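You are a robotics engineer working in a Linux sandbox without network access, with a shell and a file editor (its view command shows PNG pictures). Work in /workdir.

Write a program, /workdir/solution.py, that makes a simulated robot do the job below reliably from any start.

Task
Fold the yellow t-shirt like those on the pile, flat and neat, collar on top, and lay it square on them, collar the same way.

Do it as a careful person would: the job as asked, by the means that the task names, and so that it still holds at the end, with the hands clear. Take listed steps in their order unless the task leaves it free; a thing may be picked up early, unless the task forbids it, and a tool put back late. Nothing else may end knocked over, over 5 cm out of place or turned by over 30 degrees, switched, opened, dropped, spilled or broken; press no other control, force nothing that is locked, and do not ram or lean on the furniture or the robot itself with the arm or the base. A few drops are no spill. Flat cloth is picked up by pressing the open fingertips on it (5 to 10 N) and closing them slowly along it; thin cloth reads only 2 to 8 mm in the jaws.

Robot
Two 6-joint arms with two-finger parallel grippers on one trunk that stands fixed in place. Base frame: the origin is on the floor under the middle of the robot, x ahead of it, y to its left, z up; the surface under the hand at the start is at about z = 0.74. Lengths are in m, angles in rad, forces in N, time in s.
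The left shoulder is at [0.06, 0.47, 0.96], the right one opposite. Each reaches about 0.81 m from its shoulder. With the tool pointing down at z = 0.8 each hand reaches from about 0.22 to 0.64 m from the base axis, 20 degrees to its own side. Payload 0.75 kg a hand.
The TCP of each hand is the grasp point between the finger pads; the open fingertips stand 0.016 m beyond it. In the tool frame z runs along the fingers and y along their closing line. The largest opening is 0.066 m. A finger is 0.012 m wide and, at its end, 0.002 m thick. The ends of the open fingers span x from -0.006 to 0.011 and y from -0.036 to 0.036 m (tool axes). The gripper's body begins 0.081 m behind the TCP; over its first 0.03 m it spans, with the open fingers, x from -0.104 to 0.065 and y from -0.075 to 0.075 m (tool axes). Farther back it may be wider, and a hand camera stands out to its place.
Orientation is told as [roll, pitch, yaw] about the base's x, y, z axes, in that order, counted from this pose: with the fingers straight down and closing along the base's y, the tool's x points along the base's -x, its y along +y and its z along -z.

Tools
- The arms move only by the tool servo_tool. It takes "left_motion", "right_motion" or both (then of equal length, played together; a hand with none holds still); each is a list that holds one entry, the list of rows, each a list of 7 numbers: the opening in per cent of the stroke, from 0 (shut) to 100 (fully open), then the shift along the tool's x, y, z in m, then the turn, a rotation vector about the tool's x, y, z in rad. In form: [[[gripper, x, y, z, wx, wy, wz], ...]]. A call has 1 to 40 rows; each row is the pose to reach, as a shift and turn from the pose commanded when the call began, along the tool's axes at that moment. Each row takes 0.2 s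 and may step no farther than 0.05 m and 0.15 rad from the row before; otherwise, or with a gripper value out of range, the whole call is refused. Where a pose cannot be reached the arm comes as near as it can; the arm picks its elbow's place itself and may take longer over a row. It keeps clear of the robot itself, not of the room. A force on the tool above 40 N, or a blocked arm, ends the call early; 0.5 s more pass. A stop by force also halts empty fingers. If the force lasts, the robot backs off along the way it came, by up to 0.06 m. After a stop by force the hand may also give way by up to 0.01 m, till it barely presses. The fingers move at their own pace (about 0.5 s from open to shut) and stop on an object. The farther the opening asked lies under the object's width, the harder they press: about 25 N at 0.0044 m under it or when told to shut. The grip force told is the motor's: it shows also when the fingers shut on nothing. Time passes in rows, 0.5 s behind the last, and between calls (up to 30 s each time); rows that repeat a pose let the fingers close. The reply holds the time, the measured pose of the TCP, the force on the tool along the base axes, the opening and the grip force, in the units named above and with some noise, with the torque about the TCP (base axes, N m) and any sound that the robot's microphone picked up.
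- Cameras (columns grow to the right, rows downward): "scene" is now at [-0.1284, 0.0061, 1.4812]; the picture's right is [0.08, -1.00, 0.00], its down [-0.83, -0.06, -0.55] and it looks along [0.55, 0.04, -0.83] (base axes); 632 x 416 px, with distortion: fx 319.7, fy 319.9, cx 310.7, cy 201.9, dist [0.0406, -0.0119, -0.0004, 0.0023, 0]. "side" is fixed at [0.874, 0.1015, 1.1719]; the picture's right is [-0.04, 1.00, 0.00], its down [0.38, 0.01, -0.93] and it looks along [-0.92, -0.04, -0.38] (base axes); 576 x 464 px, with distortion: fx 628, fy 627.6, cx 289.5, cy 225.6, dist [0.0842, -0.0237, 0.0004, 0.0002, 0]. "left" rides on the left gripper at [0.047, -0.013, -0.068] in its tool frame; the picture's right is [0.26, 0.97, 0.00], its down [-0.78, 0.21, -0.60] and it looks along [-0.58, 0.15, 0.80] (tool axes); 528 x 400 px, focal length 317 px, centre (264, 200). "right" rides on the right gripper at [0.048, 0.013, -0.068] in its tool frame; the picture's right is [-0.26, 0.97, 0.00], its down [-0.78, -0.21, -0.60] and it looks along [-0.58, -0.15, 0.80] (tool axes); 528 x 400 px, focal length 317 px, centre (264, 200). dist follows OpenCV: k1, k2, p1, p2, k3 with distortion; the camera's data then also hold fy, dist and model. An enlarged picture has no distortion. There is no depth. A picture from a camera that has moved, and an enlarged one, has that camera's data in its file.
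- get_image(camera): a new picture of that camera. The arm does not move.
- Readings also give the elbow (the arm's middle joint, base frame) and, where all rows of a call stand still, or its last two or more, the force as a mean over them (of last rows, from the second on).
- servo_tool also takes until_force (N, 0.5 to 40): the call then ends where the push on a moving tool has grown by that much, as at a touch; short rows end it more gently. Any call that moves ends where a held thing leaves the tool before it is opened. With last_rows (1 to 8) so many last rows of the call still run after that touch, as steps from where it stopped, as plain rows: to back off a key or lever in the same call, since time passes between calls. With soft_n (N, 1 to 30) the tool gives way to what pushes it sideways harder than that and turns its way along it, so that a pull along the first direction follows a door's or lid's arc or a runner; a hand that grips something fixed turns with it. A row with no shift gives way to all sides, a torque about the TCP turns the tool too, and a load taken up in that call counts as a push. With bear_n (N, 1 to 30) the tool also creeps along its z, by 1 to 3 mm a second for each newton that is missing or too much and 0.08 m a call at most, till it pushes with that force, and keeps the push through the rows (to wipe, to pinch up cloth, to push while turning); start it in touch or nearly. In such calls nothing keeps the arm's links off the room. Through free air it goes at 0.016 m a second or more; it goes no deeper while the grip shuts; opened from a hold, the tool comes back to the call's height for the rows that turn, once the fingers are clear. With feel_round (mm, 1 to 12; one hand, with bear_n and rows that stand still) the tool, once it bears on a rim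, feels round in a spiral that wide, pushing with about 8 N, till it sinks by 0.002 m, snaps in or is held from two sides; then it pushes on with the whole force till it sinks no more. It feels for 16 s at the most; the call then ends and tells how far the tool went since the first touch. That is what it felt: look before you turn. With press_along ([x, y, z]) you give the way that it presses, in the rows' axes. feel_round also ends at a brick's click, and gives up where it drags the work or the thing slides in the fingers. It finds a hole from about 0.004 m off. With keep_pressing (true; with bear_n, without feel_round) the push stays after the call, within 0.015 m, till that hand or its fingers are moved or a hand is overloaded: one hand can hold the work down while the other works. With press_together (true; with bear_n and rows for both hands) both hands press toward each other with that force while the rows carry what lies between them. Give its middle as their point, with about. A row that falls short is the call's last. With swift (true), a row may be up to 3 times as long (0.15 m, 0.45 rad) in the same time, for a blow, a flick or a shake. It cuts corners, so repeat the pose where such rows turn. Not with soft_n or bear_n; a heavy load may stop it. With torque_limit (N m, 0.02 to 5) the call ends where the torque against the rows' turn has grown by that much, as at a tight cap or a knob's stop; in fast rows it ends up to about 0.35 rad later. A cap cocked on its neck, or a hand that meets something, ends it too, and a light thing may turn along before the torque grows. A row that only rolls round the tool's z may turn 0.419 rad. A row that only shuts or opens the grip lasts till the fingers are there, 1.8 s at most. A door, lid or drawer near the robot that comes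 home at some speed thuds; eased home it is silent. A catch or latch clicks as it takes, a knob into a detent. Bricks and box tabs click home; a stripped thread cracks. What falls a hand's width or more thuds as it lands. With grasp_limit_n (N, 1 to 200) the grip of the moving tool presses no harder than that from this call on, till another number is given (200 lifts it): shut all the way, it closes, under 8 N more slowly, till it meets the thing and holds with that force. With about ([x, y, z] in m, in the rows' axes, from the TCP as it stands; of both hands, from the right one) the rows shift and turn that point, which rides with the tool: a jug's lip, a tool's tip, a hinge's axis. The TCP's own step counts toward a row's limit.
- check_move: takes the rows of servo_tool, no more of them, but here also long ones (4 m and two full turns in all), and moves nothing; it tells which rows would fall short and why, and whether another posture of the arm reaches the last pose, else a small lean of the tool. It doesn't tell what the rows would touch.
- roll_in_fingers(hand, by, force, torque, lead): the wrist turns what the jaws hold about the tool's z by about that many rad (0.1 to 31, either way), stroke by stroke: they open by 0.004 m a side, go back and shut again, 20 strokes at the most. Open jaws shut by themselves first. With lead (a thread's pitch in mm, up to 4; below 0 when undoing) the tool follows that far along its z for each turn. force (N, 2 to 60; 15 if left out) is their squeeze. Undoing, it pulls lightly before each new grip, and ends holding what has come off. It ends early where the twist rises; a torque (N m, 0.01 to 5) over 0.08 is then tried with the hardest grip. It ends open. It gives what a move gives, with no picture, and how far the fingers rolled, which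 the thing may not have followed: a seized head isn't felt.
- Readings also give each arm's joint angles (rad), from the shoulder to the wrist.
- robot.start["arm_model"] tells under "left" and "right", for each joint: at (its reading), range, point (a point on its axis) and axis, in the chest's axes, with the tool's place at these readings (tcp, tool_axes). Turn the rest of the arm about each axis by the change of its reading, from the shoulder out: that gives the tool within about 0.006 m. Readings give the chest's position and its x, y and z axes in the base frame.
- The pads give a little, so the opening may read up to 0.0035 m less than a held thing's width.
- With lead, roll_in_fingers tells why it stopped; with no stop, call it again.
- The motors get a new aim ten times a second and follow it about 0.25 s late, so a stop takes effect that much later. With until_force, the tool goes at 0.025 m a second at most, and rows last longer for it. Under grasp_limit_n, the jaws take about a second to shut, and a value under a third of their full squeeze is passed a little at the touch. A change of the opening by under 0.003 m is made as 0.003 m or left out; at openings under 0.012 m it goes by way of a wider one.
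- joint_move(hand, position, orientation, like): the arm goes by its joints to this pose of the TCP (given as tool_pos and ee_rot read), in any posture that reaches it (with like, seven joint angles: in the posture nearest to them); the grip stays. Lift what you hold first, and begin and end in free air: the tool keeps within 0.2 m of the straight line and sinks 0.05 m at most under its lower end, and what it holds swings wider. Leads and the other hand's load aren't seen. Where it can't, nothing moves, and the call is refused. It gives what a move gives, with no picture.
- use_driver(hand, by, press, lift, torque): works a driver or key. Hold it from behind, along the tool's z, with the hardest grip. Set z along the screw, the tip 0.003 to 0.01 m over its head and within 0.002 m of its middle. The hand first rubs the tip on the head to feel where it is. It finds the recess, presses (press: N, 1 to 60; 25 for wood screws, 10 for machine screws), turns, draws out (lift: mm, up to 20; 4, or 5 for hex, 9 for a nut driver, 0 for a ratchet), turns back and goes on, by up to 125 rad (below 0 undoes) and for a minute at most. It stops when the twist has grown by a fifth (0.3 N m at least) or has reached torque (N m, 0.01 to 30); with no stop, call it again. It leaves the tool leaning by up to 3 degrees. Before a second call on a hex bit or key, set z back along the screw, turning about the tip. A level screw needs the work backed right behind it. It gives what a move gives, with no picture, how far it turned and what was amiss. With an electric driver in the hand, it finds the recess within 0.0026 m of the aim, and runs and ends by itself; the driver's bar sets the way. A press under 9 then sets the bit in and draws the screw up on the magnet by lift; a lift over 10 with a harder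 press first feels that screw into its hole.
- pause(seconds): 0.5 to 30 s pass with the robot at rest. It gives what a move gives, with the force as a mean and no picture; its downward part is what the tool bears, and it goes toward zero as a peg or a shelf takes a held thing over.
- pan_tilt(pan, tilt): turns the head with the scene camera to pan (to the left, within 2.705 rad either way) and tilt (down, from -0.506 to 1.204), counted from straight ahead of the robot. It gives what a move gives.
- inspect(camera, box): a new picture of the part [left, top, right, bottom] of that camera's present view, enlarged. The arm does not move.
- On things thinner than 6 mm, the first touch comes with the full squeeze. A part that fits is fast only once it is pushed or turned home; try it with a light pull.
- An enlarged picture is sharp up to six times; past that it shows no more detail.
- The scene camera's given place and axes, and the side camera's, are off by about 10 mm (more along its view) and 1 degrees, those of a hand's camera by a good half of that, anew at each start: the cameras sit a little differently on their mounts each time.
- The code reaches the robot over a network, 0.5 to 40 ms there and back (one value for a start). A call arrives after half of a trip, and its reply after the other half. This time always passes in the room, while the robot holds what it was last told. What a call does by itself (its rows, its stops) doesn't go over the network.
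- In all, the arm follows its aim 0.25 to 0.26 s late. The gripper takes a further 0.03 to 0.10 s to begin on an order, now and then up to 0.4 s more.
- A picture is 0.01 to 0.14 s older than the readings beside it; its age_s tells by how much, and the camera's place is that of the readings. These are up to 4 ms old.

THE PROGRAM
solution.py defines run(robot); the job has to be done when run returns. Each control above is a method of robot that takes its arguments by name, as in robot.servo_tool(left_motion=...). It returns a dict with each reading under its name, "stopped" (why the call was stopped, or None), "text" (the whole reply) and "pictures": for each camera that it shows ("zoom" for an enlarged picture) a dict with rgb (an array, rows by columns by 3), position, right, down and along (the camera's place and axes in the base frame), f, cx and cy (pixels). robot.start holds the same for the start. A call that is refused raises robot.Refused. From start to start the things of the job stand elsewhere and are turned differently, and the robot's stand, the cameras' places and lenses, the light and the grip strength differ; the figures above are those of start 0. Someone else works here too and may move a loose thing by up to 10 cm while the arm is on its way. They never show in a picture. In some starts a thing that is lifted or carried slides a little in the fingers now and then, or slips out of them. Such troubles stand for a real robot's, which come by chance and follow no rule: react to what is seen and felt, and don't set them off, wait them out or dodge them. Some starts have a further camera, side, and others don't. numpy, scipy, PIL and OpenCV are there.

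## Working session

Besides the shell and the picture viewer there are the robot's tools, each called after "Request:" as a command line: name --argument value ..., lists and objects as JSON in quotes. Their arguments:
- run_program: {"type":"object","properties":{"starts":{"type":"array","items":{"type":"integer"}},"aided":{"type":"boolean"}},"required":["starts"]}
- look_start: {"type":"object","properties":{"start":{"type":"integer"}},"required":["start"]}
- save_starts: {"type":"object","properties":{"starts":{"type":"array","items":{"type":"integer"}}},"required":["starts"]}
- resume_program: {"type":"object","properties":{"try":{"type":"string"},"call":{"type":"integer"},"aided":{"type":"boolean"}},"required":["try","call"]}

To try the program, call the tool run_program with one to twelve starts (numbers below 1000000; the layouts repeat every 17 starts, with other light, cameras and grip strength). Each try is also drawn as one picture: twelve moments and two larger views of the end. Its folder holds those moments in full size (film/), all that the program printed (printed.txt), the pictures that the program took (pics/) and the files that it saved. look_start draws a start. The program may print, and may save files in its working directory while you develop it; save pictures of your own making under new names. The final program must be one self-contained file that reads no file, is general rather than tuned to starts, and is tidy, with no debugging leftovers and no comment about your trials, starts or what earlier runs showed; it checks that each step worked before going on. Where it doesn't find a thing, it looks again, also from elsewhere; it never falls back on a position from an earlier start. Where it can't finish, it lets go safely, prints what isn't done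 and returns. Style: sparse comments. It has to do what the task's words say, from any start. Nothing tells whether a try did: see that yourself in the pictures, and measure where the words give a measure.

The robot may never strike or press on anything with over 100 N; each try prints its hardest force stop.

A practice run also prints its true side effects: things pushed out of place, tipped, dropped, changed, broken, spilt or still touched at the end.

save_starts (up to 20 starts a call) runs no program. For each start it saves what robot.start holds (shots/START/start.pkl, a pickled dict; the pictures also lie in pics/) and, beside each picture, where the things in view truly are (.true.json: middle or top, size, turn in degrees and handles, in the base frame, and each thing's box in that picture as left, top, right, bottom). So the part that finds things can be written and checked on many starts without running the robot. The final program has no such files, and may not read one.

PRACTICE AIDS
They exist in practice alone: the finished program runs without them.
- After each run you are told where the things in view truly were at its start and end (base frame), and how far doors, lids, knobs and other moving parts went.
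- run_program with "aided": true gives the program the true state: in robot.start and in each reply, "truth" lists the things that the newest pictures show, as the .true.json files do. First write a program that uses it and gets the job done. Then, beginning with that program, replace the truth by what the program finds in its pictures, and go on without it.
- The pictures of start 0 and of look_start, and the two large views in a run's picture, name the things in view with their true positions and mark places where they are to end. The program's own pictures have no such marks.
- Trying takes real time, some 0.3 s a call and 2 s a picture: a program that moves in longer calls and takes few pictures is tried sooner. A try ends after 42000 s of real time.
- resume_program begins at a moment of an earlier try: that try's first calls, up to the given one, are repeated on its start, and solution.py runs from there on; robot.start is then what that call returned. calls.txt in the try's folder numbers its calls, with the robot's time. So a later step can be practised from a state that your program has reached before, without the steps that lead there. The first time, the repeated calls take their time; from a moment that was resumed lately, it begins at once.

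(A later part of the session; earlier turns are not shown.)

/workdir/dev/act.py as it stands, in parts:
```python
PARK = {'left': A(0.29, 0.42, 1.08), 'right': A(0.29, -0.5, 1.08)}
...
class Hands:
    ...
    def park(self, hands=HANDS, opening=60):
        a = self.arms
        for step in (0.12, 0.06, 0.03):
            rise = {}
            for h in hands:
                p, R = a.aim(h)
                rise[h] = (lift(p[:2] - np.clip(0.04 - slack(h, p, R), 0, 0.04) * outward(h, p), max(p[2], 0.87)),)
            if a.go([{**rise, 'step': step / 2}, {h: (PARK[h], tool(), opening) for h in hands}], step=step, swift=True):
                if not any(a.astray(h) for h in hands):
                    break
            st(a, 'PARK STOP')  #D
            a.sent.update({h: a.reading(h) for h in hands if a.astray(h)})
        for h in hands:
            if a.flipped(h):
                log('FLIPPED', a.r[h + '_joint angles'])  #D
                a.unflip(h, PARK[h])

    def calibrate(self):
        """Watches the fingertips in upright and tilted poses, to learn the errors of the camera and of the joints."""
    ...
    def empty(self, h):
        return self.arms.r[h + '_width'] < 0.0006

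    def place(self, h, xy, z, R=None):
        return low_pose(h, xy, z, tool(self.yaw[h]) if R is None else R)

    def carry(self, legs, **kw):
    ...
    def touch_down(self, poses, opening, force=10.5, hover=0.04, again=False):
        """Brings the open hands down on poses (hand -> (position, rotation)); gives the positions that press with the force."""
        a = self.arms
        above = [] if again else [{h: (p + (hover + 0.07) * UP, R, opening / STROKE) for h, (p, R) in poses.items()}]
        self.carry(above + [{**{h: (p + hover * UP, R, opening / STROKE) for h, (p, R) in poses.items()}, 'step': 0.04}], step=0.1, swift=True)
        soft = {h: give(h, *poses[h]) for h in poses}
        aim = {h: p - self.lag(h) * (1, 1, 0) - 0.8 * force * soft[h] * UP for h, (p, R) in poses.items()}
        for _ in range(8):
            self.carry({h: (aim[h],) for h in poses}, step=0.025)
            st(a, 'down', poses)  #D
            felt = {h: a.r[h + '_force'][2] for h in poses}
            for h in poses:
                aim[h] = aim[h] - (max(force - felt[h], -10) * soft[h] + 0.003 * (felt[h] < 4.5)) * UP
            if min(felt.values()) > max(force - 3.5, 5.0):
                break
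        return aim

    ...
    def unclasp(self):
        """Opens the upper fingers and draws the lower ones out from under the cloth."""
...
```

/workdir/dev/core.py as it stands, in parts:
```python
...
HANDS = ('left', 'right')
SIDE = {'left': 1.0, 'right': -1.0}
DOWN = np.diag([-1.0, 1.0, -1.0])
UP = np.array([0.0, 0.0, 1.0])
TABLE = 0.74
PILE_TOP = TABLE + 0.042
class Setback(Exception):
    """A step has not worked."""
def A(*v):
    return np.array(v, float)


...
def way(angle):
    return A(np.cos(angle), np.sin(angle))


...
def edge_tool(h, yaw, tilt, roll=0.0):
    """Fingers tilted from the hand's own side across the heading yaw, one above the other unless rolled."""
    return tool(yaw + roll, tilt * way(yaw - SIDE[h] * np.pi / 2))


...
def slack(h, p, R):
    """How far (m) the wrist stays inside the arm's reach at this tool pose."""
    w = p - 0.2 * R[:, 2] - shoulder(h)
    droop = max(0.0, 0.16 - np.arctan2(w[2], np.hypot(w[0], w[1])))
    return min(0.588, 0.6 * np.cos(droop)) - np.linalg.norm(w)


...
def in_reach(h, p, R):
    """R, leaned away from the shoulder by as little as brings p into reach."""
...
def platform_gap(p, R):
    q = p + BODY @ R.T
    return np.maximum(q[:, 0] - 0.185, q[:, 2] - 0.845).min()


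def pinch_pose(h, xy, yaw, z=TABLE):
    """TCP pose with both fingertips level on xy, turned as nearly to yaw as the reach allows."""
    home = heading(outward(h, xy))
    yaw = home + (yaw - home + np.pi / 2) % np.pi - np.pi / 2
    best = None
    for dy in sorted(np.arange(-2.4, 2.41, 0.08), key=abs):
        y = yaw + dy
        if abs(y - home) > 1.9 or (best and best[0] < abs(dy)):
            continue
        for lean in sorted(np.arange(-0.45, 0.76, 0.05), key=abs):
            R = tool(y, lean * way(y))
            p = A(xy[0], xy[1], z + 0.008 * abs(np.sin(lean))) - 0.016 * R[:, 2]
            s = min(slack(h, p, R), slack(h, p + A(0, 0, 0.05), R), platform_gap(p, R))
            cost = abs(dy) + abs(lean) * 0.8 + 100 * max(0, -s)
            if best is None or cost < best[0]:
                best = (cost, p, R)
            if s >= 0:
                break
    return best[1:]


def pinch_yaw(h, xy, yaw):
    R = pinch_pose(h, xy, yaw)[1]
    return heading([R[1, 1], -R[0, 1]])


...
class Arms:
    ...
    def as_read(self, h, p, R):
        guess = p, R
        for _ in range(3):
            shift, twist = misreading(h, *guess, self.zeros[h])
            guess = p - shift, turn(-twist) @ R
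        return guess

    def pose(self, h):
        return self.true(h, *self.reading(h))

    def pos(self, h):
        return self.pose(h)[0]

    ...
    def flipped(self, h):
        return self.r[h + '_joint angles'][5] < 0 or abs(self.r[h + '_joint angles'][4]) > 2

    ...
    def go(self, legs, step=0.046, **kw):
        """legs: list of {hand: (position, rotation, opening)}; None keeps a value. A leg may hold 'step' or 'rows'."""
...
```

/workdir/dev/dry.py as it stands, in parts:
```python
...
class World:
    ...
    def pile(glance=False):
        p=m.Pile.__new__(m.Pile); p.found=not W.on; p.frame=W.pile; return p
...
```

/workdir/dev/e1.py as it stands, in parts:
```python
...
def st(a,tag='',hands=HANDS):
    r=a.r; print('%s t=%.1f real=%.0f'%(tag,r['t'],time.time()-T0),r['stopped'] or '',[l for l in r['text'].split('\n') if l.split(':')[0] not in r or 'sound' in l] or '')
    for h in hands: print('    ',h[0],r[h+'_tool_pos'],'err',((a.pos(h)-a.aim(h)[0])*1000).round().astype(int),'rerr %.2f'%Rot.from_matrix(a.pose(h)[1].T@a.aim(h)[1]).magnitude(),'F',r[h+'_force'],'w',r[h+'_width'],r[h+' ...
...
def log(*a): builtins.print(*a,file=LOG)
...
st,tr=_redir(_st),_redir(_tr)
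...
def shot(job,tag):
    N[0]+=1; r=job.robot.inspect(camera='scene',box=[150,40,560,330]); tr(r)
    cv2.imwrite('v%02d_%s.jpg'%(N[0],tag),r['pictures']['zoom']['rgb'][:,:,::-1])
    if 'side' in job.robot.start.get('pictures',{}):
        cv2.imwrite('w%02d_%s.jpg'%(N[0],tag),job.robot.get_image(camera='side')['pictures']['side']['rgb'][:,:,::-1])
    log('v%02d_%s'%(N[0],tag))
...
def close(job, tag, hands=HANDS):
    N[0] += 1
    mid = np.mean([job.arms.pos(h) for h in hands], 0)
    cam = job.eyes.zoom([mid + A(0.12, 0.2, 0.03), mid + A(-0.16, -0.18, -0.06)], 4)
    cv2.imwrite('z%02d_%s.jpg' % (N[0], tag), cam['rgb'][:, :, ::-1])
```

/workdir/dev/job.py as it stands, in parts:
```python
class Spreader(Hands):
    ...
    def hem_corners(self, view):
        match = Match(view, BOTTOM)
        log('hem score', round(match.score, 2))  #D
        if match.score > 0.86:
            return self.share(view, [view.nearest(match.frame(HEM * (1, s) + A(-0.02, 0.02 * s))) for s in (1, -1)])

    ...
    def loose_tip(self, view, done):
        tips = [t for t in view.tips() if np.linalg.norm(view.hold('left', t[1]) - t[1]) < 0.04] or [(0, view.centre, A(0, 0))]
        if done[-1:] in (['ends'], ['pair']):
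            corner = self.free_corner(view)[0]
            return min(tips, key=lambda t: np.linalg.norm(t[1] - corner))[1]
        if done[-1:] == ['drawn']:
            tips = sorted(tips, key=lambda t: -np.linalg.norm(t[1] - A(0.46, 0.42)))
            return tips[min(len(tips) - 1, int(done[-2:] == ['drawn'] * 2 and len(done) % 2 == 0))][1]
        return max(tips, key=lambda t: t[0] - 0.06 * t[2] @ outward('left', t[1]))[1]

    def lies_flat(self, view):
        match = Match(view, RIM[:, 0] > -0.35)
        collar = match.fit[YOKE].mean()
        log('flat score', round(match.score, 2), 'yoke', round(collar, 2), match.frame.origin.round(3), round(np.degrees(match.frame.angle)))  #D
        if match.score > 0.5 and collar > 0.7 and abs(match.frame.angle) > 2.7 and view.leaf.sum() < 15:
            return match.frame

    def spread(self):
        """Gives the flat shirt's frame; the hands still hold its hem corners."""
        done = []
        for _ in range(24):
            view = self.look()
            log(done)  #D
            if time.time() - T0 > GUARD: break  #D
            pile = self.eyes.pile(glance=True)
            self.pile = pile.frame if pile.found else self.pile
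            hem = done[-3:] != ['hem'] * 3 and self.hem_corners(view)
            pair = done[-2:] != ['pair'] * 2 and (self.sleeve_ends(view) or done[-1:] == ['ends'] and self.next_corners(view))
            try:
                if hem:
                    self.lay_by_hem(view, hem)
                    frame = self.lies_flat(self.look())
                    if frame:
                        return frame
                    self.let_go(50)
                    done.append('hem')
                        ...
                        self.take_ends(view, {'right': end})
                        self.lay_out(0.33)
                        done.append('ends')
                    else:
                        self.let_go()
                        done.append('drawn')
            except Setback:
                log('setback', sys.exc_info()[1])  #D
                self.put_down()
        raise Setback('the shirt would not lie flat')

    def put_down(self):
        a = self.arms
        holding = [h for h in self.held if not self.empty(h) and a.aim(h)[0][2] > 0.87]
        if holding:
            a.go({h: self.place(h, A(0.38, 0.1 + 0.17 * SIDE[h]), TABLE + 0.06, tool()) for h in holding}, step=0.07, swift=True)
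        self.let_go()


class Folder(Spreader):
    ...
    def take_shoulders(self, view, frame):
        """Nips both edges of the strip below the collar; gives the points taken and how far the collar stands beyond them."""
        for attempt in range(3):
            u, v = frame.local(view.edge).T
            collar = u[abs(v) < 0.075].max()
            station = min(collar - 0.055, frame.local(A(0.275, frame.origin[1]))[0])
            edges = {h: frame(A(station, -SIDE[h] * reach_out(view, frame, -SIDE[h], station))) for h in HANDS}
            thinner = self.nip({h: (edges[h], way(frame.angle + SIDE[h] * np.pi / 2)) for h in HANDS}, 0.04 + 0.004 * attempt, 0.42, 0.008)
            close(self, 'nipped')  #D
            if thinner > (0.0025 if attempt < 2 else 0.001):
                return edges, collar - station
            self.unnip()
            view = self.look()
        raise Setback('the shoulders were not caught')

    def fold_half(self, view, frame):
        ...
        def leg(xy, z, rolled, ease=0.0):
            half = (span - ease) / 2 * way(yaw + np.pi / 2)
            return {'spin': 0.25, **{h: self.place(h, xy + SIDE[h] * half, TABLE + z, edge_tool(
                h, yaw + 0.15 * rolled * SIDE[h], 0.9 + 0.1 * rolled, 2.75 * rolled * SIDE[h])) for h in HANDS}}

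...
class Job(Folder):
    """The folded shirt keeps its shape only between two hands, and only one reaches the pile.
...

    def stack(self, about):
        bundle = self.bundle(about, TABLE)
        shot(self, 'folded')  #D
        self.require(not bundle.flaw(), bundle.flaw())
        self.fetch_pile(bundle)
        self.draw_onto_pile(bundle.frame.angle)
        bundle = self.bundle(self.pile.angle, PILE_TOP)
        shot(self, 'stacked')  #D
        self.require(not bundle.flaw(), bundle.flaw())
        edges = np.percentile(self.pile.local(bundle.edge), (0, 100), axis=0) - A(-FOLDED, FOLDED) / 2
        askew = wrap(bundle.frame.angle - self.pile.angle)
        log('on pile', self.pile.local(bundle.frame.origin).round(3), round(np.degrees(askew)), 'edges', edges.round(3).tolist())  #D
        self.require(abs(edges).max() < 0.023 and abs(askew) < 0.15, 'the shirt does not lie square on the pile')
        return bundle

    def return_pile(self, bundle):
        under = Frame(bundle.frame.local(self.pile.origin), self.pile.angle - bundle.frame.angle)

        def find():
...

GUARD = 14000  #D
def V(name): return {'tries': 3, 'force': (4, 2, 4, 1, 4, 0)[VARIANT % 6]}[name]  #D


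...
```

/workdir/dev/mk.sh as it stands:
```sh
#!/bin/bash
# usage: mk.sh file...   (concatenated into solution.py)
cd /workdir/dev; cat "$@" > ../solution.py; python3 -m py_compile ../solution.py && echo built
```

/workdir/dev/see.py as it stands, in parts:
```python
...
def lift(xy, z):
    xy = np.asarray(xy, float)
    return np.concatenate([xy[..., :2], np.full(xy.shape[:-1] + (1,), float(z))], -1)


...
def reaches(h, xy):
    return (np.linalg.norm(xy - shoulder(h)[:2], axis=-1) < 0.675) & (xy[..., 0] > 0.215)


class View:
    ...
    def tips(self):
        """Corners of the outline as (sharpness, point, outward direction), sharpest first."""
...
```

View /workdir/dev/s.png

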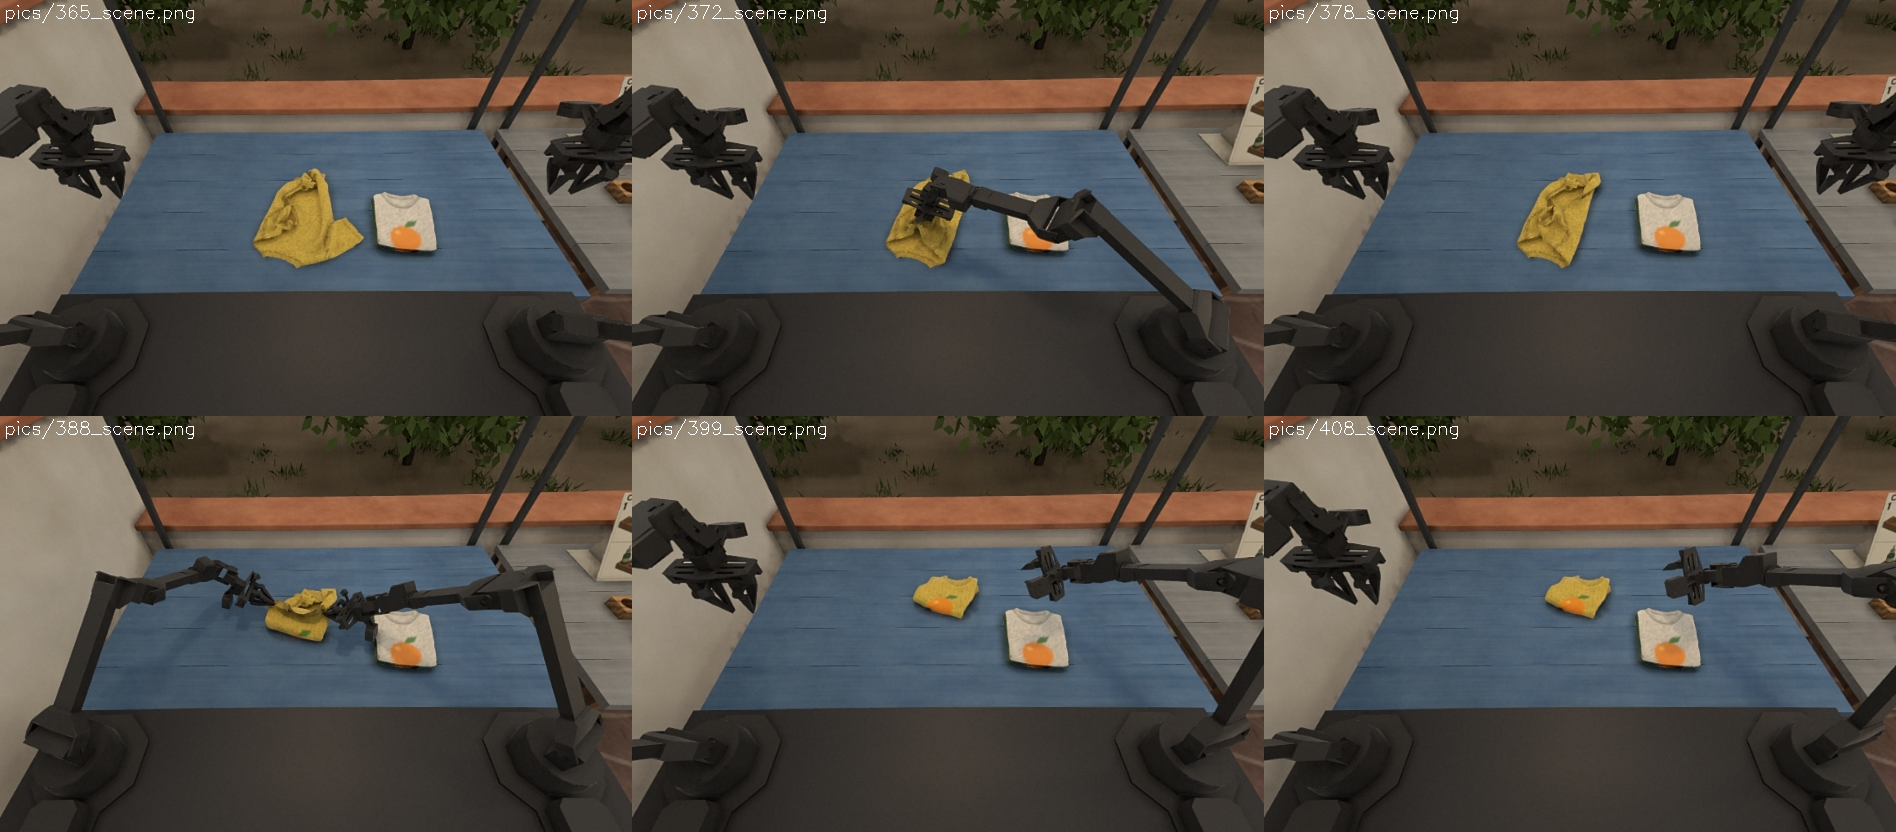

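```bash
cd /workdir/dev; for f in core act job see shape push; do cp $f.py ${f}_028.py; done; python3 - <<'E'
import re
def sub(f,a,b):
    s=open(f).read(); assert s.count(a)==1,(f,a,s.count(a)); open(f,'w').write(s.replace(a,b))
sub('core.py','platform_gap(p, R))\n            cost','platform_gap(p - 0.03 * UP, R) - 0.004)\n            cost')
sub('see.py','(xy[..., 0] > 0.215)','(xy[..., 0] > 0.232)')
sub('act.py','''            if a.flipped(h):
''','''            if a.flipped(h) or np.linalg.norm(a.pos(h) - PARK[h]) > 0.06 or Rot.from_matrix(a.pose(h)[1] @ DOWN).magnitude() > 0.3:
''')
sub('act.py',"return self.arms.r[h + '_width'] < 0.0006","return not 0.0006 <= self.arms.r[h + '_width'] < 0.025")
sub('act.py','''            self.carry({h: (aim[h],) for h in poses}, step=0.025)
            st(a, 'down', poses)  #D
            felt = {h: a.r[h + '_force'][2] for h in poses}
''','''            if not a.go({h: (aim[h],) for h in poses}, step=0.025):
                st(a, 'TOUCH STOP')  #D
                aim = {h: lift(aim[h], a.pos(h)[2]) for h in poses}
            st(a, 'down', poses)  #D
            felt = {h: a.r[h + '_force'][2] for h in poses}
            if any(felt[h] < 4.5 and a.pos(h)[2] - aim[h][2] > 0.033 for h in poses):
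                raise Setback('a hand cannot get down there')
''')
sub('job.py','''            hem = done[-3:] != ['hem'] * 3 and self.hem_corners(view)
            pair = done[-2:] != ['pair'] * 2 and (''','''            stuck = done[-2:] == ['failed'] * 2
            hem = not stuck and done[-3:] != ['hem'] * 3 and self.hem_corners(view)
            pair = not stuck and done[-2:] != ['pair'] * 2 and (''')
sub('job.py','''                self.put_down()
        raise Setback('the shirt would not lie flat')''','''                self.put_down()
                done.append('failed')
        raise Setback('the shirt would not lie flat')''')
sub('job.py','''        if done[-1:] in (['ends'], ['pair']):
''','''        if done[-1:] == ['failed']:
            return tips[done.count('failed') % len(tips)][1]
        if done[-1:] in (['ends'], ['pair']):
''')
sub('job.py','abs(match.frame.angle) > 2.7 and','abs(match.frame.angle) > 2.8 and match.frame.origin[0] < 0.295 and')
sub('job.py','''            collar = u[abs(v) < 0.075].max()
''','''            collar = u[abs(v) < 0.075].max(initial=-1)
            if abs(collar) > 0.06:
                break
''')
sub('job.py','''                h, yaw + 0.15 * rolled * SIDE[h], 0.9''','''                h, yaw + rolled * (0.15 * SIDE[h] + max(0.0, -0.1 - yaw)), 0.9''')
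E
cat > /tmp/q1.py <<'E'
exec(open('/workdir/dev/core.py').read())
for h in HANDS:
  for y in (0.3,0.15,0,-0.12):
    row=[]
    for x in (0.225,0.232,0.24,0.25,0.26,0.27):
        w=[]
        for yaw in (0,0.8,1.57,2.4):
            p,R=pinch_pose(h,A(x,y*SIDE[h]),yaw); g=min(platform_gap(p-0.03*UP,R),slack(h,p,R)); d=(pinch_yaw(h,A(x,y*SIDE[h]),yaw)-yaw+np.pi/2)%np.pi-np.pi/2
            w.append((g,d))
        row.append('%.3f: %3.0f [%s]'%(x,1000*min(a for a,b in w),' '.join('%3.0f'%np.degrees(b) for a,b in w)))
    print(h[0],y,' '.join(row))
E
python3 /tmp/q1.py
```

```text
l 0.3 0.225:   3 [  0   0 -41  41] 0.232:  -0 [  0   0 -37   0] 0.240:   4 [  0   0  32   0] 0.250:   4 [  0   0  23   0] 0.260:  -0 [  0   0   0   0] 0.270:   9 [  0   0   0   0]
l 0.15 0.225:   3 [  0   0 -41  41] 0.232:  -0 [  0   0 -37   0] 0.240:   4 [  0   0  32   0] 0.250:   4 [  0   0  23   0] 0.260:  -0 [  0   0   0   0] 0.270:   6 [  0   0   0   0]
l 0 0.225:   3 [  0   0 -41  41] 0.232:  -0 [  0   0 -37   0] 0.240:   3 [  0   0  37   0] 0.250:   4 [  0   0  28   0] 0.260:  -0 [  0   0   0   0] 0.270:   6 [  0   0   0   0]
l -0.12 0.225:  -7 [ 32   0 -41 -87] 0.232:  -8 [ 32   0 -37 -83] 0.240: -12 [ 32   0 -28 -78] 0.250:  -9 [ 37   0 -23 -69] 0.260:  -6 [-50   0   0  -5] 0.270:   0 [-46   0   0  -5]
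r 0.3 0.225:   3 [  0 -46  41  41] 0.232:  -0 [  0   0  37   0] 0.240:   4 [  0   0 -32   0] 0.250:   4 [  0   0 -23   0] 0.260:  -0 [  0   0   0   0] 0.270:   9 [  0   0   0   0]
r 0.15 0.225:   3 [  0 -46  41   0] 0.232:  -0 [  0   0  37   0] 0.240:   4 [  0   0 -32   0] 0.250:   5 [  0   0 -23   0] 0.260:  -0 [  0   0   0   0] 0.270:   4 [  0   0   0   0]
r 0 0.225:   3 [  0 -46  41   0] 0.232:  -0 [  0   0  37   0] 0.240:   3 [  0   0 -37   0] 0.250:   5 [  0   0 -28   0] 0.260:  -0 [  0   0   0   0] 0.270:   4 [  0   0   0   0]
r -0.12 0.225:  -7 [-32  83  41   0] 0.232:  -8 [-32  78  37   0] 0.240: -12 [-32  73  28   0] 0.250:  -9 [-37  64  23   0] 0.260:  -5 [ 50   5   0  -5] 0.270:   0 [ 46   0   0  -5]
```

```bash
cd /workdir/dev; sed -i 's/platform_gap(p - 0.03 \* UP, R) - 0.004)/platform_gap(p - 0.03 * UP, R) - 0.008)/' core.py; cat > exp29.py <<'E'


def run(robot):
    job = Job(robot); a = job.arms
    job.calibrate()
    rng = np.random.default_rng(int(robot.start['left_tool_pos'][0] * 1e4))
    for k in range(160):
        h = HANDS[k % 2]; xy = A(rng.uniform(0.228, 0.285), SIDE[h] * rng.uniform(-0.18, 0.35)); yaw = rng.uniform(0, np.pi)
        if not reaches(h, xy): continue
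        p, R = pinch_pose(h, xy, yaw); p0, R0 = a.sent[h]; rows = []
        for dz in (0.11, 0.04, 0, -0.012, -0.025):
            q, S = a.as_read(h, p + dz * UP, in_reach(h, p + dz * UP, R))
            rows.append([50, *R0.T @ (q - p0), *Rot.from_matrix(R0.T @ S).as_rotvec()])
        r = robot.check_move(**{h + '_motion': [np.array(rows).tolist()]})
        log('CHK', h[0], xy.round(3), round(yaw, 1), 'gap %.0f slack %.0f' % (1000 * platform_gap(p - 0.03 * UP, R), 1000 * slack(h, p, R)), 'shift', (1000 * (q - p - dz * UP)).round(), r['text'][:330].replace('\n', ' | '))
    def rolled(yaw, goal):
        half = 0.08 * way(yaw + np.pi / 2)
        def leg(xy, z, r): return {'spin': 0.25, **{h: job.place(h, xy + SIDE[h] * half, TABLE + z, edge_tool(h, yaw + r * (0.15 * SIDE[h] + max(0.0, -0.1 - yaw)), 0.9 + 0.1 * r, 2.75 * r * SIDE[h])) for h in HANDS}}
        d = way(yaw)
        a.go([leg(goal - 0.34 * d, 0.2, 0.1), leg(goal - 0.28 * d, 0.17, 0.4), leg(goal - 0.18 * d, 0.17, 0.65), leg(goal - 0.07 * d, 0.15, 0.87), leg(goal, 0.1, 1.0), leg(goal, 0.04, 1.0)], step=0.06, swift=True)
        st(a, 'rolled')
    def joints(tag): log(tag, round(a.r['t'], 1), [a.r[h + '_joint angles'] for h in HANDS])
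    for yaw, goal in ((-0.25, A(0.68, 0.03)), (-0.3, A(0.69, -0.02)), (-0.15, A(0.685, 0.02)), (0.1, A(0.685, 0.02))):
        rolled(yaw, goal); joints('at goal %.2f' % yaw); job.unclasp(); joints('unclasped')
E
./mk.sh core.py e1.py see.py shape.py act.py push.py job.py exp29.py
```

```text
built
```

Request:
run_program --starts '[2,3,4,6]' --aided true

```text
start 2: the program ran to its end; ended at 72 s after 204 calls; force stops 0; side effects: none; picture: runs/029_start2/film.png
truly, at the start (base frame, m): yellow t-shirt middle [0.432, 0.026, 0.768], its own corners (two of the hem, then the upper outer ends) [[0.381, 0.067, 0.742], [0.372, -0.024, 0.742], [0.389, -0.061, 0.741], [0.424, 0.119, 0.741]], the middle of its top edge [0.515, -0.033, 0.742], 21% lying open; folded white t-shirt middle [0.43, -0.359, 0.771], turned -68.0 degrees; folded green t-shirt middle [0.428, -0.356, 0.75], turned -70.0 degrees
truly, at the end (base frame, m): yellow t-shirt middle [0.432, 0.026, 0.768], its own corners (two of the hem, then the upper outer ends) [[0.381, 0.067, 0.742], [0.372, -0.024, 0.742], [0.389, -0.061, 0.741], [0.424, 0.119, 0.741]], the middle of its top edge [0.515, -0.033, 0.742], 21% lying open; folded white t-shirt middle [0.43, -0.359, 0.771], turned -68.0 degrees; folded green t-shirt middle [0.428, -0.356, 0.75], turned -70.0 degrees

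start 3: the program ran to its end; ended at 76 s after 198 calls; force stops 0; side effects: none; picture: runs/029_start3/film.png
truly, at the start (base frame, m): yellow t-shirt middle [0.407, 0.064, 0.768], its own corners (two of the hem, then the upper outer ends) [[0.342, 0.072, 0.742], [0.383, -0.01, 0.742], [0.417, -0.032, 0.741], [0.351, 0.139, 0.741]], the middle of its top edge [0.508, 0.058, 0.742], 20% lying open; folded white t-shirt middle [0.476, -0.321, 0.771], turned -75.0 degrees; folded green t-shirt middle [0.475, -0.312, 0.75], turned -78.0 degrees
truly, at the end (base frame, m): yellow t-shirt middle [0.407, 0.064, 0.768], its own corners (two of the hem, then the upper outer ends) [[0.342, 0.072, 0.742], [0.383, -0.01, 0.742], [0.417, -0.032, 0.741], [0.351, 0.139, 0.741]], the middle of its top edge [0.508, 0.058, 0.742], 20% lying open; folded white t-shirt middle [0.476, -0.321, 0.771], turned -75.0 degrees; folded green t-shirt middle [0.475, -0.312, 0.75], turned -78.0 degrees

start 4: the program ran to its end; ended at 78 s after 202 calls; force stops 0; side effects: none; picture: runs/029_start4/film.png
truly, at the start (base frame, m): yellow t-shirt middle [0.335, 0.037, 0.768], its own corners (two of the hem, then the upper outer ends) [[0.276, 0.066, 0.742], [0.288, -0.025, 0.742], [0.313, -0.057, 0.741], [0.307, 0.126, 0.741]], the middle of its top edge [0.429, -0.002, 0.742], 20% lying open; folded white t-shirt middle [0.412, -0.398, 0.771], turned -75.0 degrees; folded green t-shirt middle [0.411, -0.389, 0.75], turned -77.0 degrees
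truly, at the end (base frame, m): yellow t-shirt middle [0.335, 0.037, 0.768], its own corners (two of the hem, then the upper outer ends) [[0.276, 0.066, 0.742], [0.288, -0.025, 0.742], [0.313, -0.057, 0.741], [0.307, 0.126, 0.741]], the middle of its top edge [0.429, -0.002, 0.742], 20% lying open; folded white t-shirt middle [0.412, -0.398, 0.771], turned -75.0 degrees; folded green t-shirt middle [0.411, -0.389, 0.75], turned -77.0 degrees

start 6: the program ran to its end; ended at 77 s after 203 calls; force stops 0; side effects: none; picture: runs/029_start6/film.png
truly, at the start (base frame, m): yellow t-shirt middle [0.37, 0.004, 0.768], its own corners (two of the hem, then the upper outer ends) [[0.32, 0.046, 0.742], [0.31, -0.045, 0.742], [0.326, -0.082, 0.741], [0.364, 0.097, 0.741]], the middle of its top edge [0.452, -0.056, 0.742], 21% lying open; folded white t-shirt middle [0.399, -0.386, 0.771], turned -114.0 degrees; folded green t-shirt middle [0.397, -0.377, 0.75], turned -116.0 degrees
truly, at the end (base frame, m): yellow t-shirt middle [0.37, 0.004, 0.768], its own corners (two of the hem, then the upper outer ends) [[0.32, 0.046, 0.742], [0.31, -0.045, 0.742], [0.326, -0.082, 0.741], [0.364, 0.097, 0.741]], the middle of its top edge [0.452, -0.056, 0.742], 21% lying open; folded white t-shirt middle [0.399, -0.386, 0.771], turned -114.0 degrees; folded green t-shirt middle [0.397, -0.377, 0.75], turned -116.0 degrees
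```

```bash
cd /workdir/runs; cat 029_start*/log.txt | grep CHK | wc -l; cat 029_start*/log.txt | grep CHK | head -2 | cut -c1-420; cat 029_start*/log.txt | grep CHK | grep "short" | cut -c1-330 | head -40; for s in 2 3 4 6; do grep -v -E "^CHK|^(chest|head pan|left joints|left_|right_elbow|right joints|     truth|     [lr] )" 029_start$s/log.txt | cut -c1-170; done
```

```text
597
CHK l [0.282 0.151] 2.5 gap 18 slack 199 shift [ 1.  1. -0.] every row is in reach
CHK r [ 0.285 -0.071] 1.3 gap 22 slack 130 shift [ 2. -1.  1.] every row is in reach
CHK r [0.269 0.164] 0.5 gap 8 slack 0 shift [-10.   0.  -0.] right hand would fall short: row 5 (row 5: the arm would meet the robot's body; short by 0.005 m and 0.017 rad; no clear posture reaches the last pose from here; it does with the tool turned by [0.262, 0.017, 0.035] rad about the base axes)
calibration 14 [1. 1. 1. 1. 0. 1. 0. 1. 0. 1. 1. 1. 1. 1.] [ -4.  -1.  31.  -0. -11.   4.] [-0.7  0.3 -0.8  1.5  1.3  1.7  0.1 -0.2 -4.5  0. ]
rolled t=30.9 real=135  
at goal -0.25 30.9 [[0.351, 1.192, 0.0, 0.819, 1.424, 0.56, 2.374], [0.435, 1.187, 0.0, 0.824, 1.421, 0.559, 2.562]]
unclasped 37.3 [[0.185, -0.403, 0.0, 1.915, 0.045, 1.62, 0.202], [-0.18, -0.421, 0.0, 1.93, 0.098, 1.635, -0.147]]
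rolled t=43.2 real=166  
at goal -0.30 43.2 [[0.503, 1.19, 0.0, 0.845, 2.351, 0.253, 1.574], [0.33, 1.199, 0.0, 0.784, 1.295, 0.738, 2.63]]
unclasped 48.9 [[0.182, -0.407, 0.0, 1.922, 0.052, 1.609, 0.201], [-0.161, -0.4, 0.0, 1.911, 0.099, 1.635, -0.126]]
rolled t=54.6 real=196  
at goal -0.15 54.6 [[0.368, 1.19, 0.0, 0.826, 1.435, 0.55, 2.375], [0.417, 1.19, 0.0, 0.822, 1.464, 0.534, 2.519]]
unclasped 60.3 [[0.185, -0.408, 0.0, 1.92, 0.047, 1.618, 0.206], [-0.169, -0.417, 0.0, 1.913, 0.099, 1.649, -0.14]]
rolled t=66.0 real=226  
at goal 0.10 66.0 [[0.354, 1.196, 0.0, 0.806, 1.288, 0.66, 2.595], [0.438, 1.19, 0.0, 0.838, 1.73, 0.417, 2.187]]
unclasped 72.2 [[0.178, -0.415, 0.0, 1.941, 0.044, 1.606, 0.194], [-0.159, -0.41, 0.0, 1.918, 0.099, 1.637, -0.127]]
calibration 14 [1. 1. 1. 1. 1. 1. 0. 1. 0. 2. 0. 1. 0. 1.] [-2.  2. 13. -7.  3.  2.] [-0.5  0.2 -0.4  1.2  0.3 -2.5 -0.   0.4  7.4 -1.4]
rolled t=35.7 real=147  
at goal -0.25 35.7 [[0.356, 1.185, 0.0, 0.826, 1.422, 0.571, 2.361], [0.506, 1.194, 0.0, 0.806, 1.222, 0.588, 2.557]]
unclasped 40.8 [[0.197, -0.421, 0.0, 1.929, 0.037, 1.625, 0.213], [-0.094, -0.408, 0.0, 1.915, -0.105, 1.651, -0.126]]
rolled t=46.8 real=174  
at goal -0.30 46.8 [[0.504, 1.19, 0.0, 0.834, 2.349, 0.267, 1.562], [0.403, 1.189, 0.0, 0.791, 1.105, 0.763, 2.618]]
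unclasped 52.8 [[0.201, -0.415, 0.0, 1.92, 0.031, 1.628, 0.215], [-0.094, -0.405, 0.0, 1.908, -0.11, 1.658, -0.129]]
rolled t=58.7 real=206  
at goal -0.15 58.7 [[0.365, 1.201, 0.0, 0.791, 1.391, 0.572, 2.41], [0.492, 1.192, 0.0, 0.81, 1.271, 0.557, 2.513]]
unclasped 64.0 [[0.194, -0.403, 0.0, 1.906, 0.031, 1.632, 0.209], [-0.115, -0.415, 0.0, 1.913, -0.103, 1.658, -0.152]]
rolled t=69.8 real=235  
at goal 0.10 69.8 [[0.353, 1.189, 0.0, 0.808, 1.283, 0.675, 2.585], [0.511, 1.183, 0.0, 0.836, 1.532, 0.447, 2.178]]
unclasped 75.5 [[0.199, -0.41, 0.0, 1.909, 0.03, 1.634, 0.216], [-0.101, -0.422, 0.0, 1.925, -0.099, 1.653, -0.136]]
calibration 14 [1. 1. 0. 1. 1. 2. 1. 0. 0. 1. 0. 1. 1. 1.] [ -6.  13.  -1.  15.   2. -11.] [-0.5  0.1 -0.   1.2 -0.1 -0.4  0.1 -0.6  1.1  1.9]
rolled t=36.0 real=149  
at goal -0.25 36.0 [[0.351, 1.185, 0.0, 0.833, 1.447, 0.583, 2.34], [0.469, 1.187, 0.0, 0.831, 1.321, 0.527, 2.559]]
unclasped 42.3 [[0.19, -0.405, 0.0, 1.908, 0.035, 1.637, 0.209], [-0.141, -0.415, 0.0, 1.93, 0.002, 1.604, -0.147]]
rolled t=48.3 real=180  
at goal -0.30 48.3 [[0.504, 1.189, 0.0, 0.834, 2.358, 0.276, 1.557], [0.368, 1.187, 0.0, 0.81, 1.208, 0.703, 2.615]]
unclasped 54.2 [[0.192, -0.396, 0.0, 1.897, 0.042, 1.639, 0.215], [-0.133, -0.408, 0.0, 1.92, 0.0, 1.607, -0.136]]
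rolled t=60.0 real=211  
at goal -0.15 60.0 [[0.368, 1.189, 0.0, 0.813, 1.429, 0.578, 2.368], [0.45, 1.196, 0.0, 0.817, 1.347, 0.504, 2.531]]
unclasped 65.7 [[0.197, -0.405, 0.0, 1.911, 0.04, 1.632, 0.22], [-0.127, -0.408, 0.0, 1.916, 0.005, 1.611, -0.133]]
rolled t=71.4 real=239  
at goal 0.10 71.4 [[0.353, 1.192, 0.0, 0.808, 1.295, 0.684, 2.578], [0.473, 1.19, 0.0, 0.836, 1.611, 0.386, 2.206]]
unclasped 77.6 [[0.194, -0.398, 0.0, 1.909, 0.04, 1.63, 0.213], [-0.133, -0.407, 0.0, 1.916, 0.005, 1.609, -0.136]]
calibration 14 [0. 1. 0. 0. 1. 1. 1. 0. 0. 0. 1. 1. 0. 1.] [16.  8. -0.  8.  7.  8.] [-1.8  0.  -0.2  4.8  0.   0.8  0.1 -0.3 -1.8  0.6]
rolled t=35.5 real=149  
at goal -0.25 35.5 [[0.328, 1.19, 0.0, 0.827, 1.506, 0.574, 2.347], [0.456, 1.197, 0.0, 0.81, 1.368, 0.546, 2.58]]
unclasped 41.6 [[0.185, -0.382, 0.0, 1.881, 0.103, 1.639, 0.23], [-0.147, -0.398, 0.0, 1.916, 0.058, 1.62, -0.133]]
rolled t=47.5 real=180  
at goal -0.30 47.5 [[0.482, 1.183, 0.0, 0.846, 2.435, 0.278, 1.539], [0.344, 1.201, 0.0, 0.789, 1.262, 0.737, 2.618]]
unclasped 53.8 [[0.164, -0.394, 0.0, 1.904, 0.105, 1.632, 0.208], [-0.159, -0.394, 0.0, 1.913, 0.054, 1.625, -0.138]]
rolled t=59.5 real=212  
at goal -0.15 59.5 [[0.344, 1.192, 0.0, 0.81, 1.487, 0.569, 2.372], [0.433, 1.171, 0.0, 0.853, 1.433, 0.522, 2.498]]
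unclasped 65.4 [[0.169, -0.403, 0.0, 1.909, 0.101, 1.632, 0.211], [-0.173, -0.414, 0.0, 1.934, 0.056, 1.623, -0.157]]
rolled t=71.2 real=245  
at goal 0.10 71.2 [[0.326, 1.192, 0.0, 0.806, 1.353, 0.679, 2.585], [0.454, 1.189, 0.0, 0.841, 1.686, 0.412, 2.19]]
unclasped 77.2 [[0.182, -0.393, 0.0, 1.908, 0.098, 1.627, 0.22], [-0.155, -0.41, 0.0, 1.927, 0.054, 1.625, -0.14]]
```

```bash
cd /workdir/dev; python3 - <<'E'
def sub(f,a,b):
    s=open(f).read(); assert s.count(a)==1,(f,a,s.count(a)); open(f,'w').write(s.replace(a,b))
sub('job.py','''    def stack(self, about):
''','''    def pat(self, frame):
        """Presses the folded sides flat with the backs of the shut fingers."""
        for u, v, slant in (0.04, 0.04, 0.0), (-0.03, 0.04, 0.2), (-0.095, 0.05, 0.6):
            def leg(z):
                return {h: (*self.place(h, frame(A(u, SIDE[h] * v)), PILE_TOP + z, edge_tool(h, frame.angle - SIDE[h] * slant, 1.1)), 0) for h in HANDS}
            self.carry([leg(0.13)] * (u > 0) + [leg(0.065)], step=0.08, swift=True)
            self.carry(leg(0.012), step=0.02)
            st(self.arms, 'pat')  #D
            if u < -0.05: close(self, 'pat')  #D
            self.carry(leg(0.065))
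        self.park()

    def stack(self, about):
''')
sub('job.py','''the shirt does not lie square on the pile')
''','''the shirt does not lie square on the pile')
        log('PAT')  #D
        self.pat(bundle.frame)  #D
        bundle = self.bundle(self.pile.angle, PILE_TOP)  #D
        shot(self, 'patted')  #D
''')
sub('job.py',"'force': (4, 2, 4, 1, 4, 0)[VARIANT % 6]","'force': 0")
sub('job.py',"GUARD = 14000","GUARD = 9000")
E
./mk.sh core.py e1.py see.py shape.py act.py push.py job.py; cat dry.py | head -70; timeout 500 python3 dry.py 9 2>&1 | tail -20
```

```text
built
"""Dry run of the whole job on drawn views: dry.py START[:mode]..."""
import sys,os,time; sys.path.insert(0,'/workdir/dev')
from fake import *
import cv2
os.makedirs('/tmp/fake',exist_ok=True); os.chdir('/tmp/fake')
sp=importlib.util.spec_from_file_location('sol','/workdir/solution.py'); m=importlib.util.module_from_spec(sp); sp.loader.exec_module(m)
A=m.A
DEV=hasattr(m,'keep')
if DEV:
    m.shot=m.keep=m.st=m.close=m.tr=lambda *a:None
    m.log=lambda *a: print('      ',*a) if a[0] in ('   push','hem end','FLAW','FAILED','on pile','tuck') else None
def draw(poly,ink=None):
    im=np.zeros((m.ROWS,m.COLS,3),np.uint8); im[:]=(80,110,150); cv2.fillPoly(im,[np.round(m.to_px(poly)).astype(np.int32)],(220,180,60))
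    if ink is not None: cv2.fillPoly(im,[np.round(m.to_px(ink)).astype(np.int32)],(100,150,60))
    return m.View(im.astype(np.float32),np.ones(im.shape[:2],bool))
def box(a,b,w=0.088): return A([a,w],[b,w],[b,-w],[a,-w])
class World:
    pass
def trial(k,mode):
    f=Fake(k); f.mod=m; m.VARIANT=0
    j=m.Job(f); j.calibrate=lambda:None; j.eyes.left_edge=0.6; W=World()
    T=([t for t in json.load(open(f'/workdir/shots/{k}/pics/000_scene.true.json'))['things'] if 'white' in t['name']]+[{'centre':[0.41,-0.449],'yaw':-60}])[0]
    W.pile=home=m.Frame(T['centre'][:2],np.radians(T['yaw']+90)); W.views=[]; W.on=False; W.tries=0
    def pile(glance=False):
        p=m.Pile.__new__(m.Pile); p.found=not W.on; p.frame=W.pile; return p
    j.eyes.pile=pile
    size=A(0.215,0.195)
    def bundle(fr): return draw(fr(m.BOX*size),fr(m.BOX*(0.03,0.02)))
    def shirt(z):
        if W.on: return bundle(m.Frame(W.pile(A(0.05 if mode=='redo' and W.tries==1 else 0,0)),W.pile.angle))
        return W.views.pop(0) if len(W.views)>1 else W.views[0]
    j.eyes.shirt=shirt
    def hook(name,before=None,after=None):
        fn=getattr(j,name)
        def g(*a,**kw):
            print('--',name,round(f.r['t'],1))
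            if before: before(*a)
            r=fn(*a,**kw)
            if after: after(*a)
            return r
        setattr(j,name,g)
    def pre_spread():
        W.tries+=1; j.pile=W.pile; near,far=j.lane(); W.fr=m.Frame(far-0.405*m.unit(far-near),m.heading(near-far))
        heap=draw(A([0.3,0.0],[0.5,0.0],[0.5,0.2],[0.3,0.2])); long=draw(A([0.33,-0.02],[0.39,-0.04],[0.5,0.42],[0.42,0.44]))
        W.views=([heap,long] if mode else [])+[draw(m.Frame((0.11,0.05),np.pi)(m.SHAPE)),draw(W.fr(m.SHAPE))]; j.front_faces_me=lambda:False
    def pre_sides(fr):
        one=draw(fr(np.c_[m.SHAPE[:,0],m.SHAPE[:,1].clip(-0.088,0.2)])); strip=draw(fr(box(0,-0.415)))
        ear=draw(fr(A([0,0.088],[-0.33,0.088],[-0.415,0.15],[-0.415,-0.088],[0,-0.088])))
        W.views=[draw(fr(m.SHAPE)),one,one,strip]+([ear] if mode else [])+[strip]
    def pre_half(v,fr):
        W.views=[draw(fr(box(-0.05,-0.4))),bundle(m.Frame(fr(A(-0.335,0)),fr.angle+np.pi))]
    def post_push(h,tips,turns,leans):
        P=W.P; i=np.argmin(abs(P.tracks(m.as_complex(W.pile.origin),np.exp(1j*W.pile.angle))[2]-m.as_complex(tips)).sum(1))
        pl,fa=P.tracks(m.as_complex(W.pile.origin),np.exp(1j*W.pile.angle))[:2]
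        W.pile=m.Frame(m.as_xy(pl[i,-1])+0.004*np.random.randn(2),np.angle(fa[i,-1])+0.03*np.random.randn())
    def pre_slide(find,goal,pushes,*a): W.P=pushes
    def on(*a): W.on=True
    def pre_clear():
        pin=j.pinch
        def p2(*a,**k): pin(*a,**k); W.on=False; j.pinch=pin; W.views=[draw(A([0.45,0.25],[0.6,0.25],[0.6,0.45],[0.45,0.45]))]
        j.pinch=p2
    hook('spread',pre_spread); hook('fold_sides',pre_sides); hook('fold_half',pre_half); hook('push',None,post_push); hook('slide_pile',pre_slide)
    hook('draw_onto_pile',None,on); hook('clear_up',pre_clear); hook('return_pile')
    if DEV: m.V=lambda n:{'tries':3,'force':0}[n]; m.layout=lambda r:0
    J=m.Job; m.Job=lambda r:j
    try: m.run(f)
    finally: m.Job=J
    print('   end t',round(f.r['t']),'off',(W.pile.origin-home.origin).round(3),round(np.degrees(W.pile.angle-home.angle)))
np.random.seed(0)
for arg in sys.argv[1:]:
===== 9
-- spread 1.5
-- fold_sides 17.9
-- fold_half 49.9
       hem end -0.4 goal [0.661 0.006] from [0.305 0.025] span 0.166
-- slide_pile 65.0
          push right side 90.0 aside 0.018 slip -0.04 to (0.325+0.011j) -2.0 cost 0.016 0.001 0.33
-- push 65.0
-- draw_onto_pile 81.3
JOINT left [0.488 0.108 0.762] [-0.68  0.65 -0.78 -0.23  0.25 -1.26] 0.04
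JOINT left [0.488 0.108 0.763] [-0.68  0.65 -0.78 -0.23  0.25 -1.26] 0.0
       on pile [-0. -0.] 2 edges [[0.006, -0.004], [-0.007, 0.004]]
-- return_pile 107.5
-- slide_pile 107.5
          push left side -90.0 aside -0.012 slip 0.02 to (0.35-0.182j) 11.0 cost 0.012 0.011 0.45
-- push 107.5
          push right side -90.0 aside -0.031 slip -0.0 to (0.385-0.29j) 25.0 cost 0.013 0.001 0.45
-- push 120.3
Done: the folded shirt lies on the pile.
   end t 132 off [0.007 0.005] 5
```

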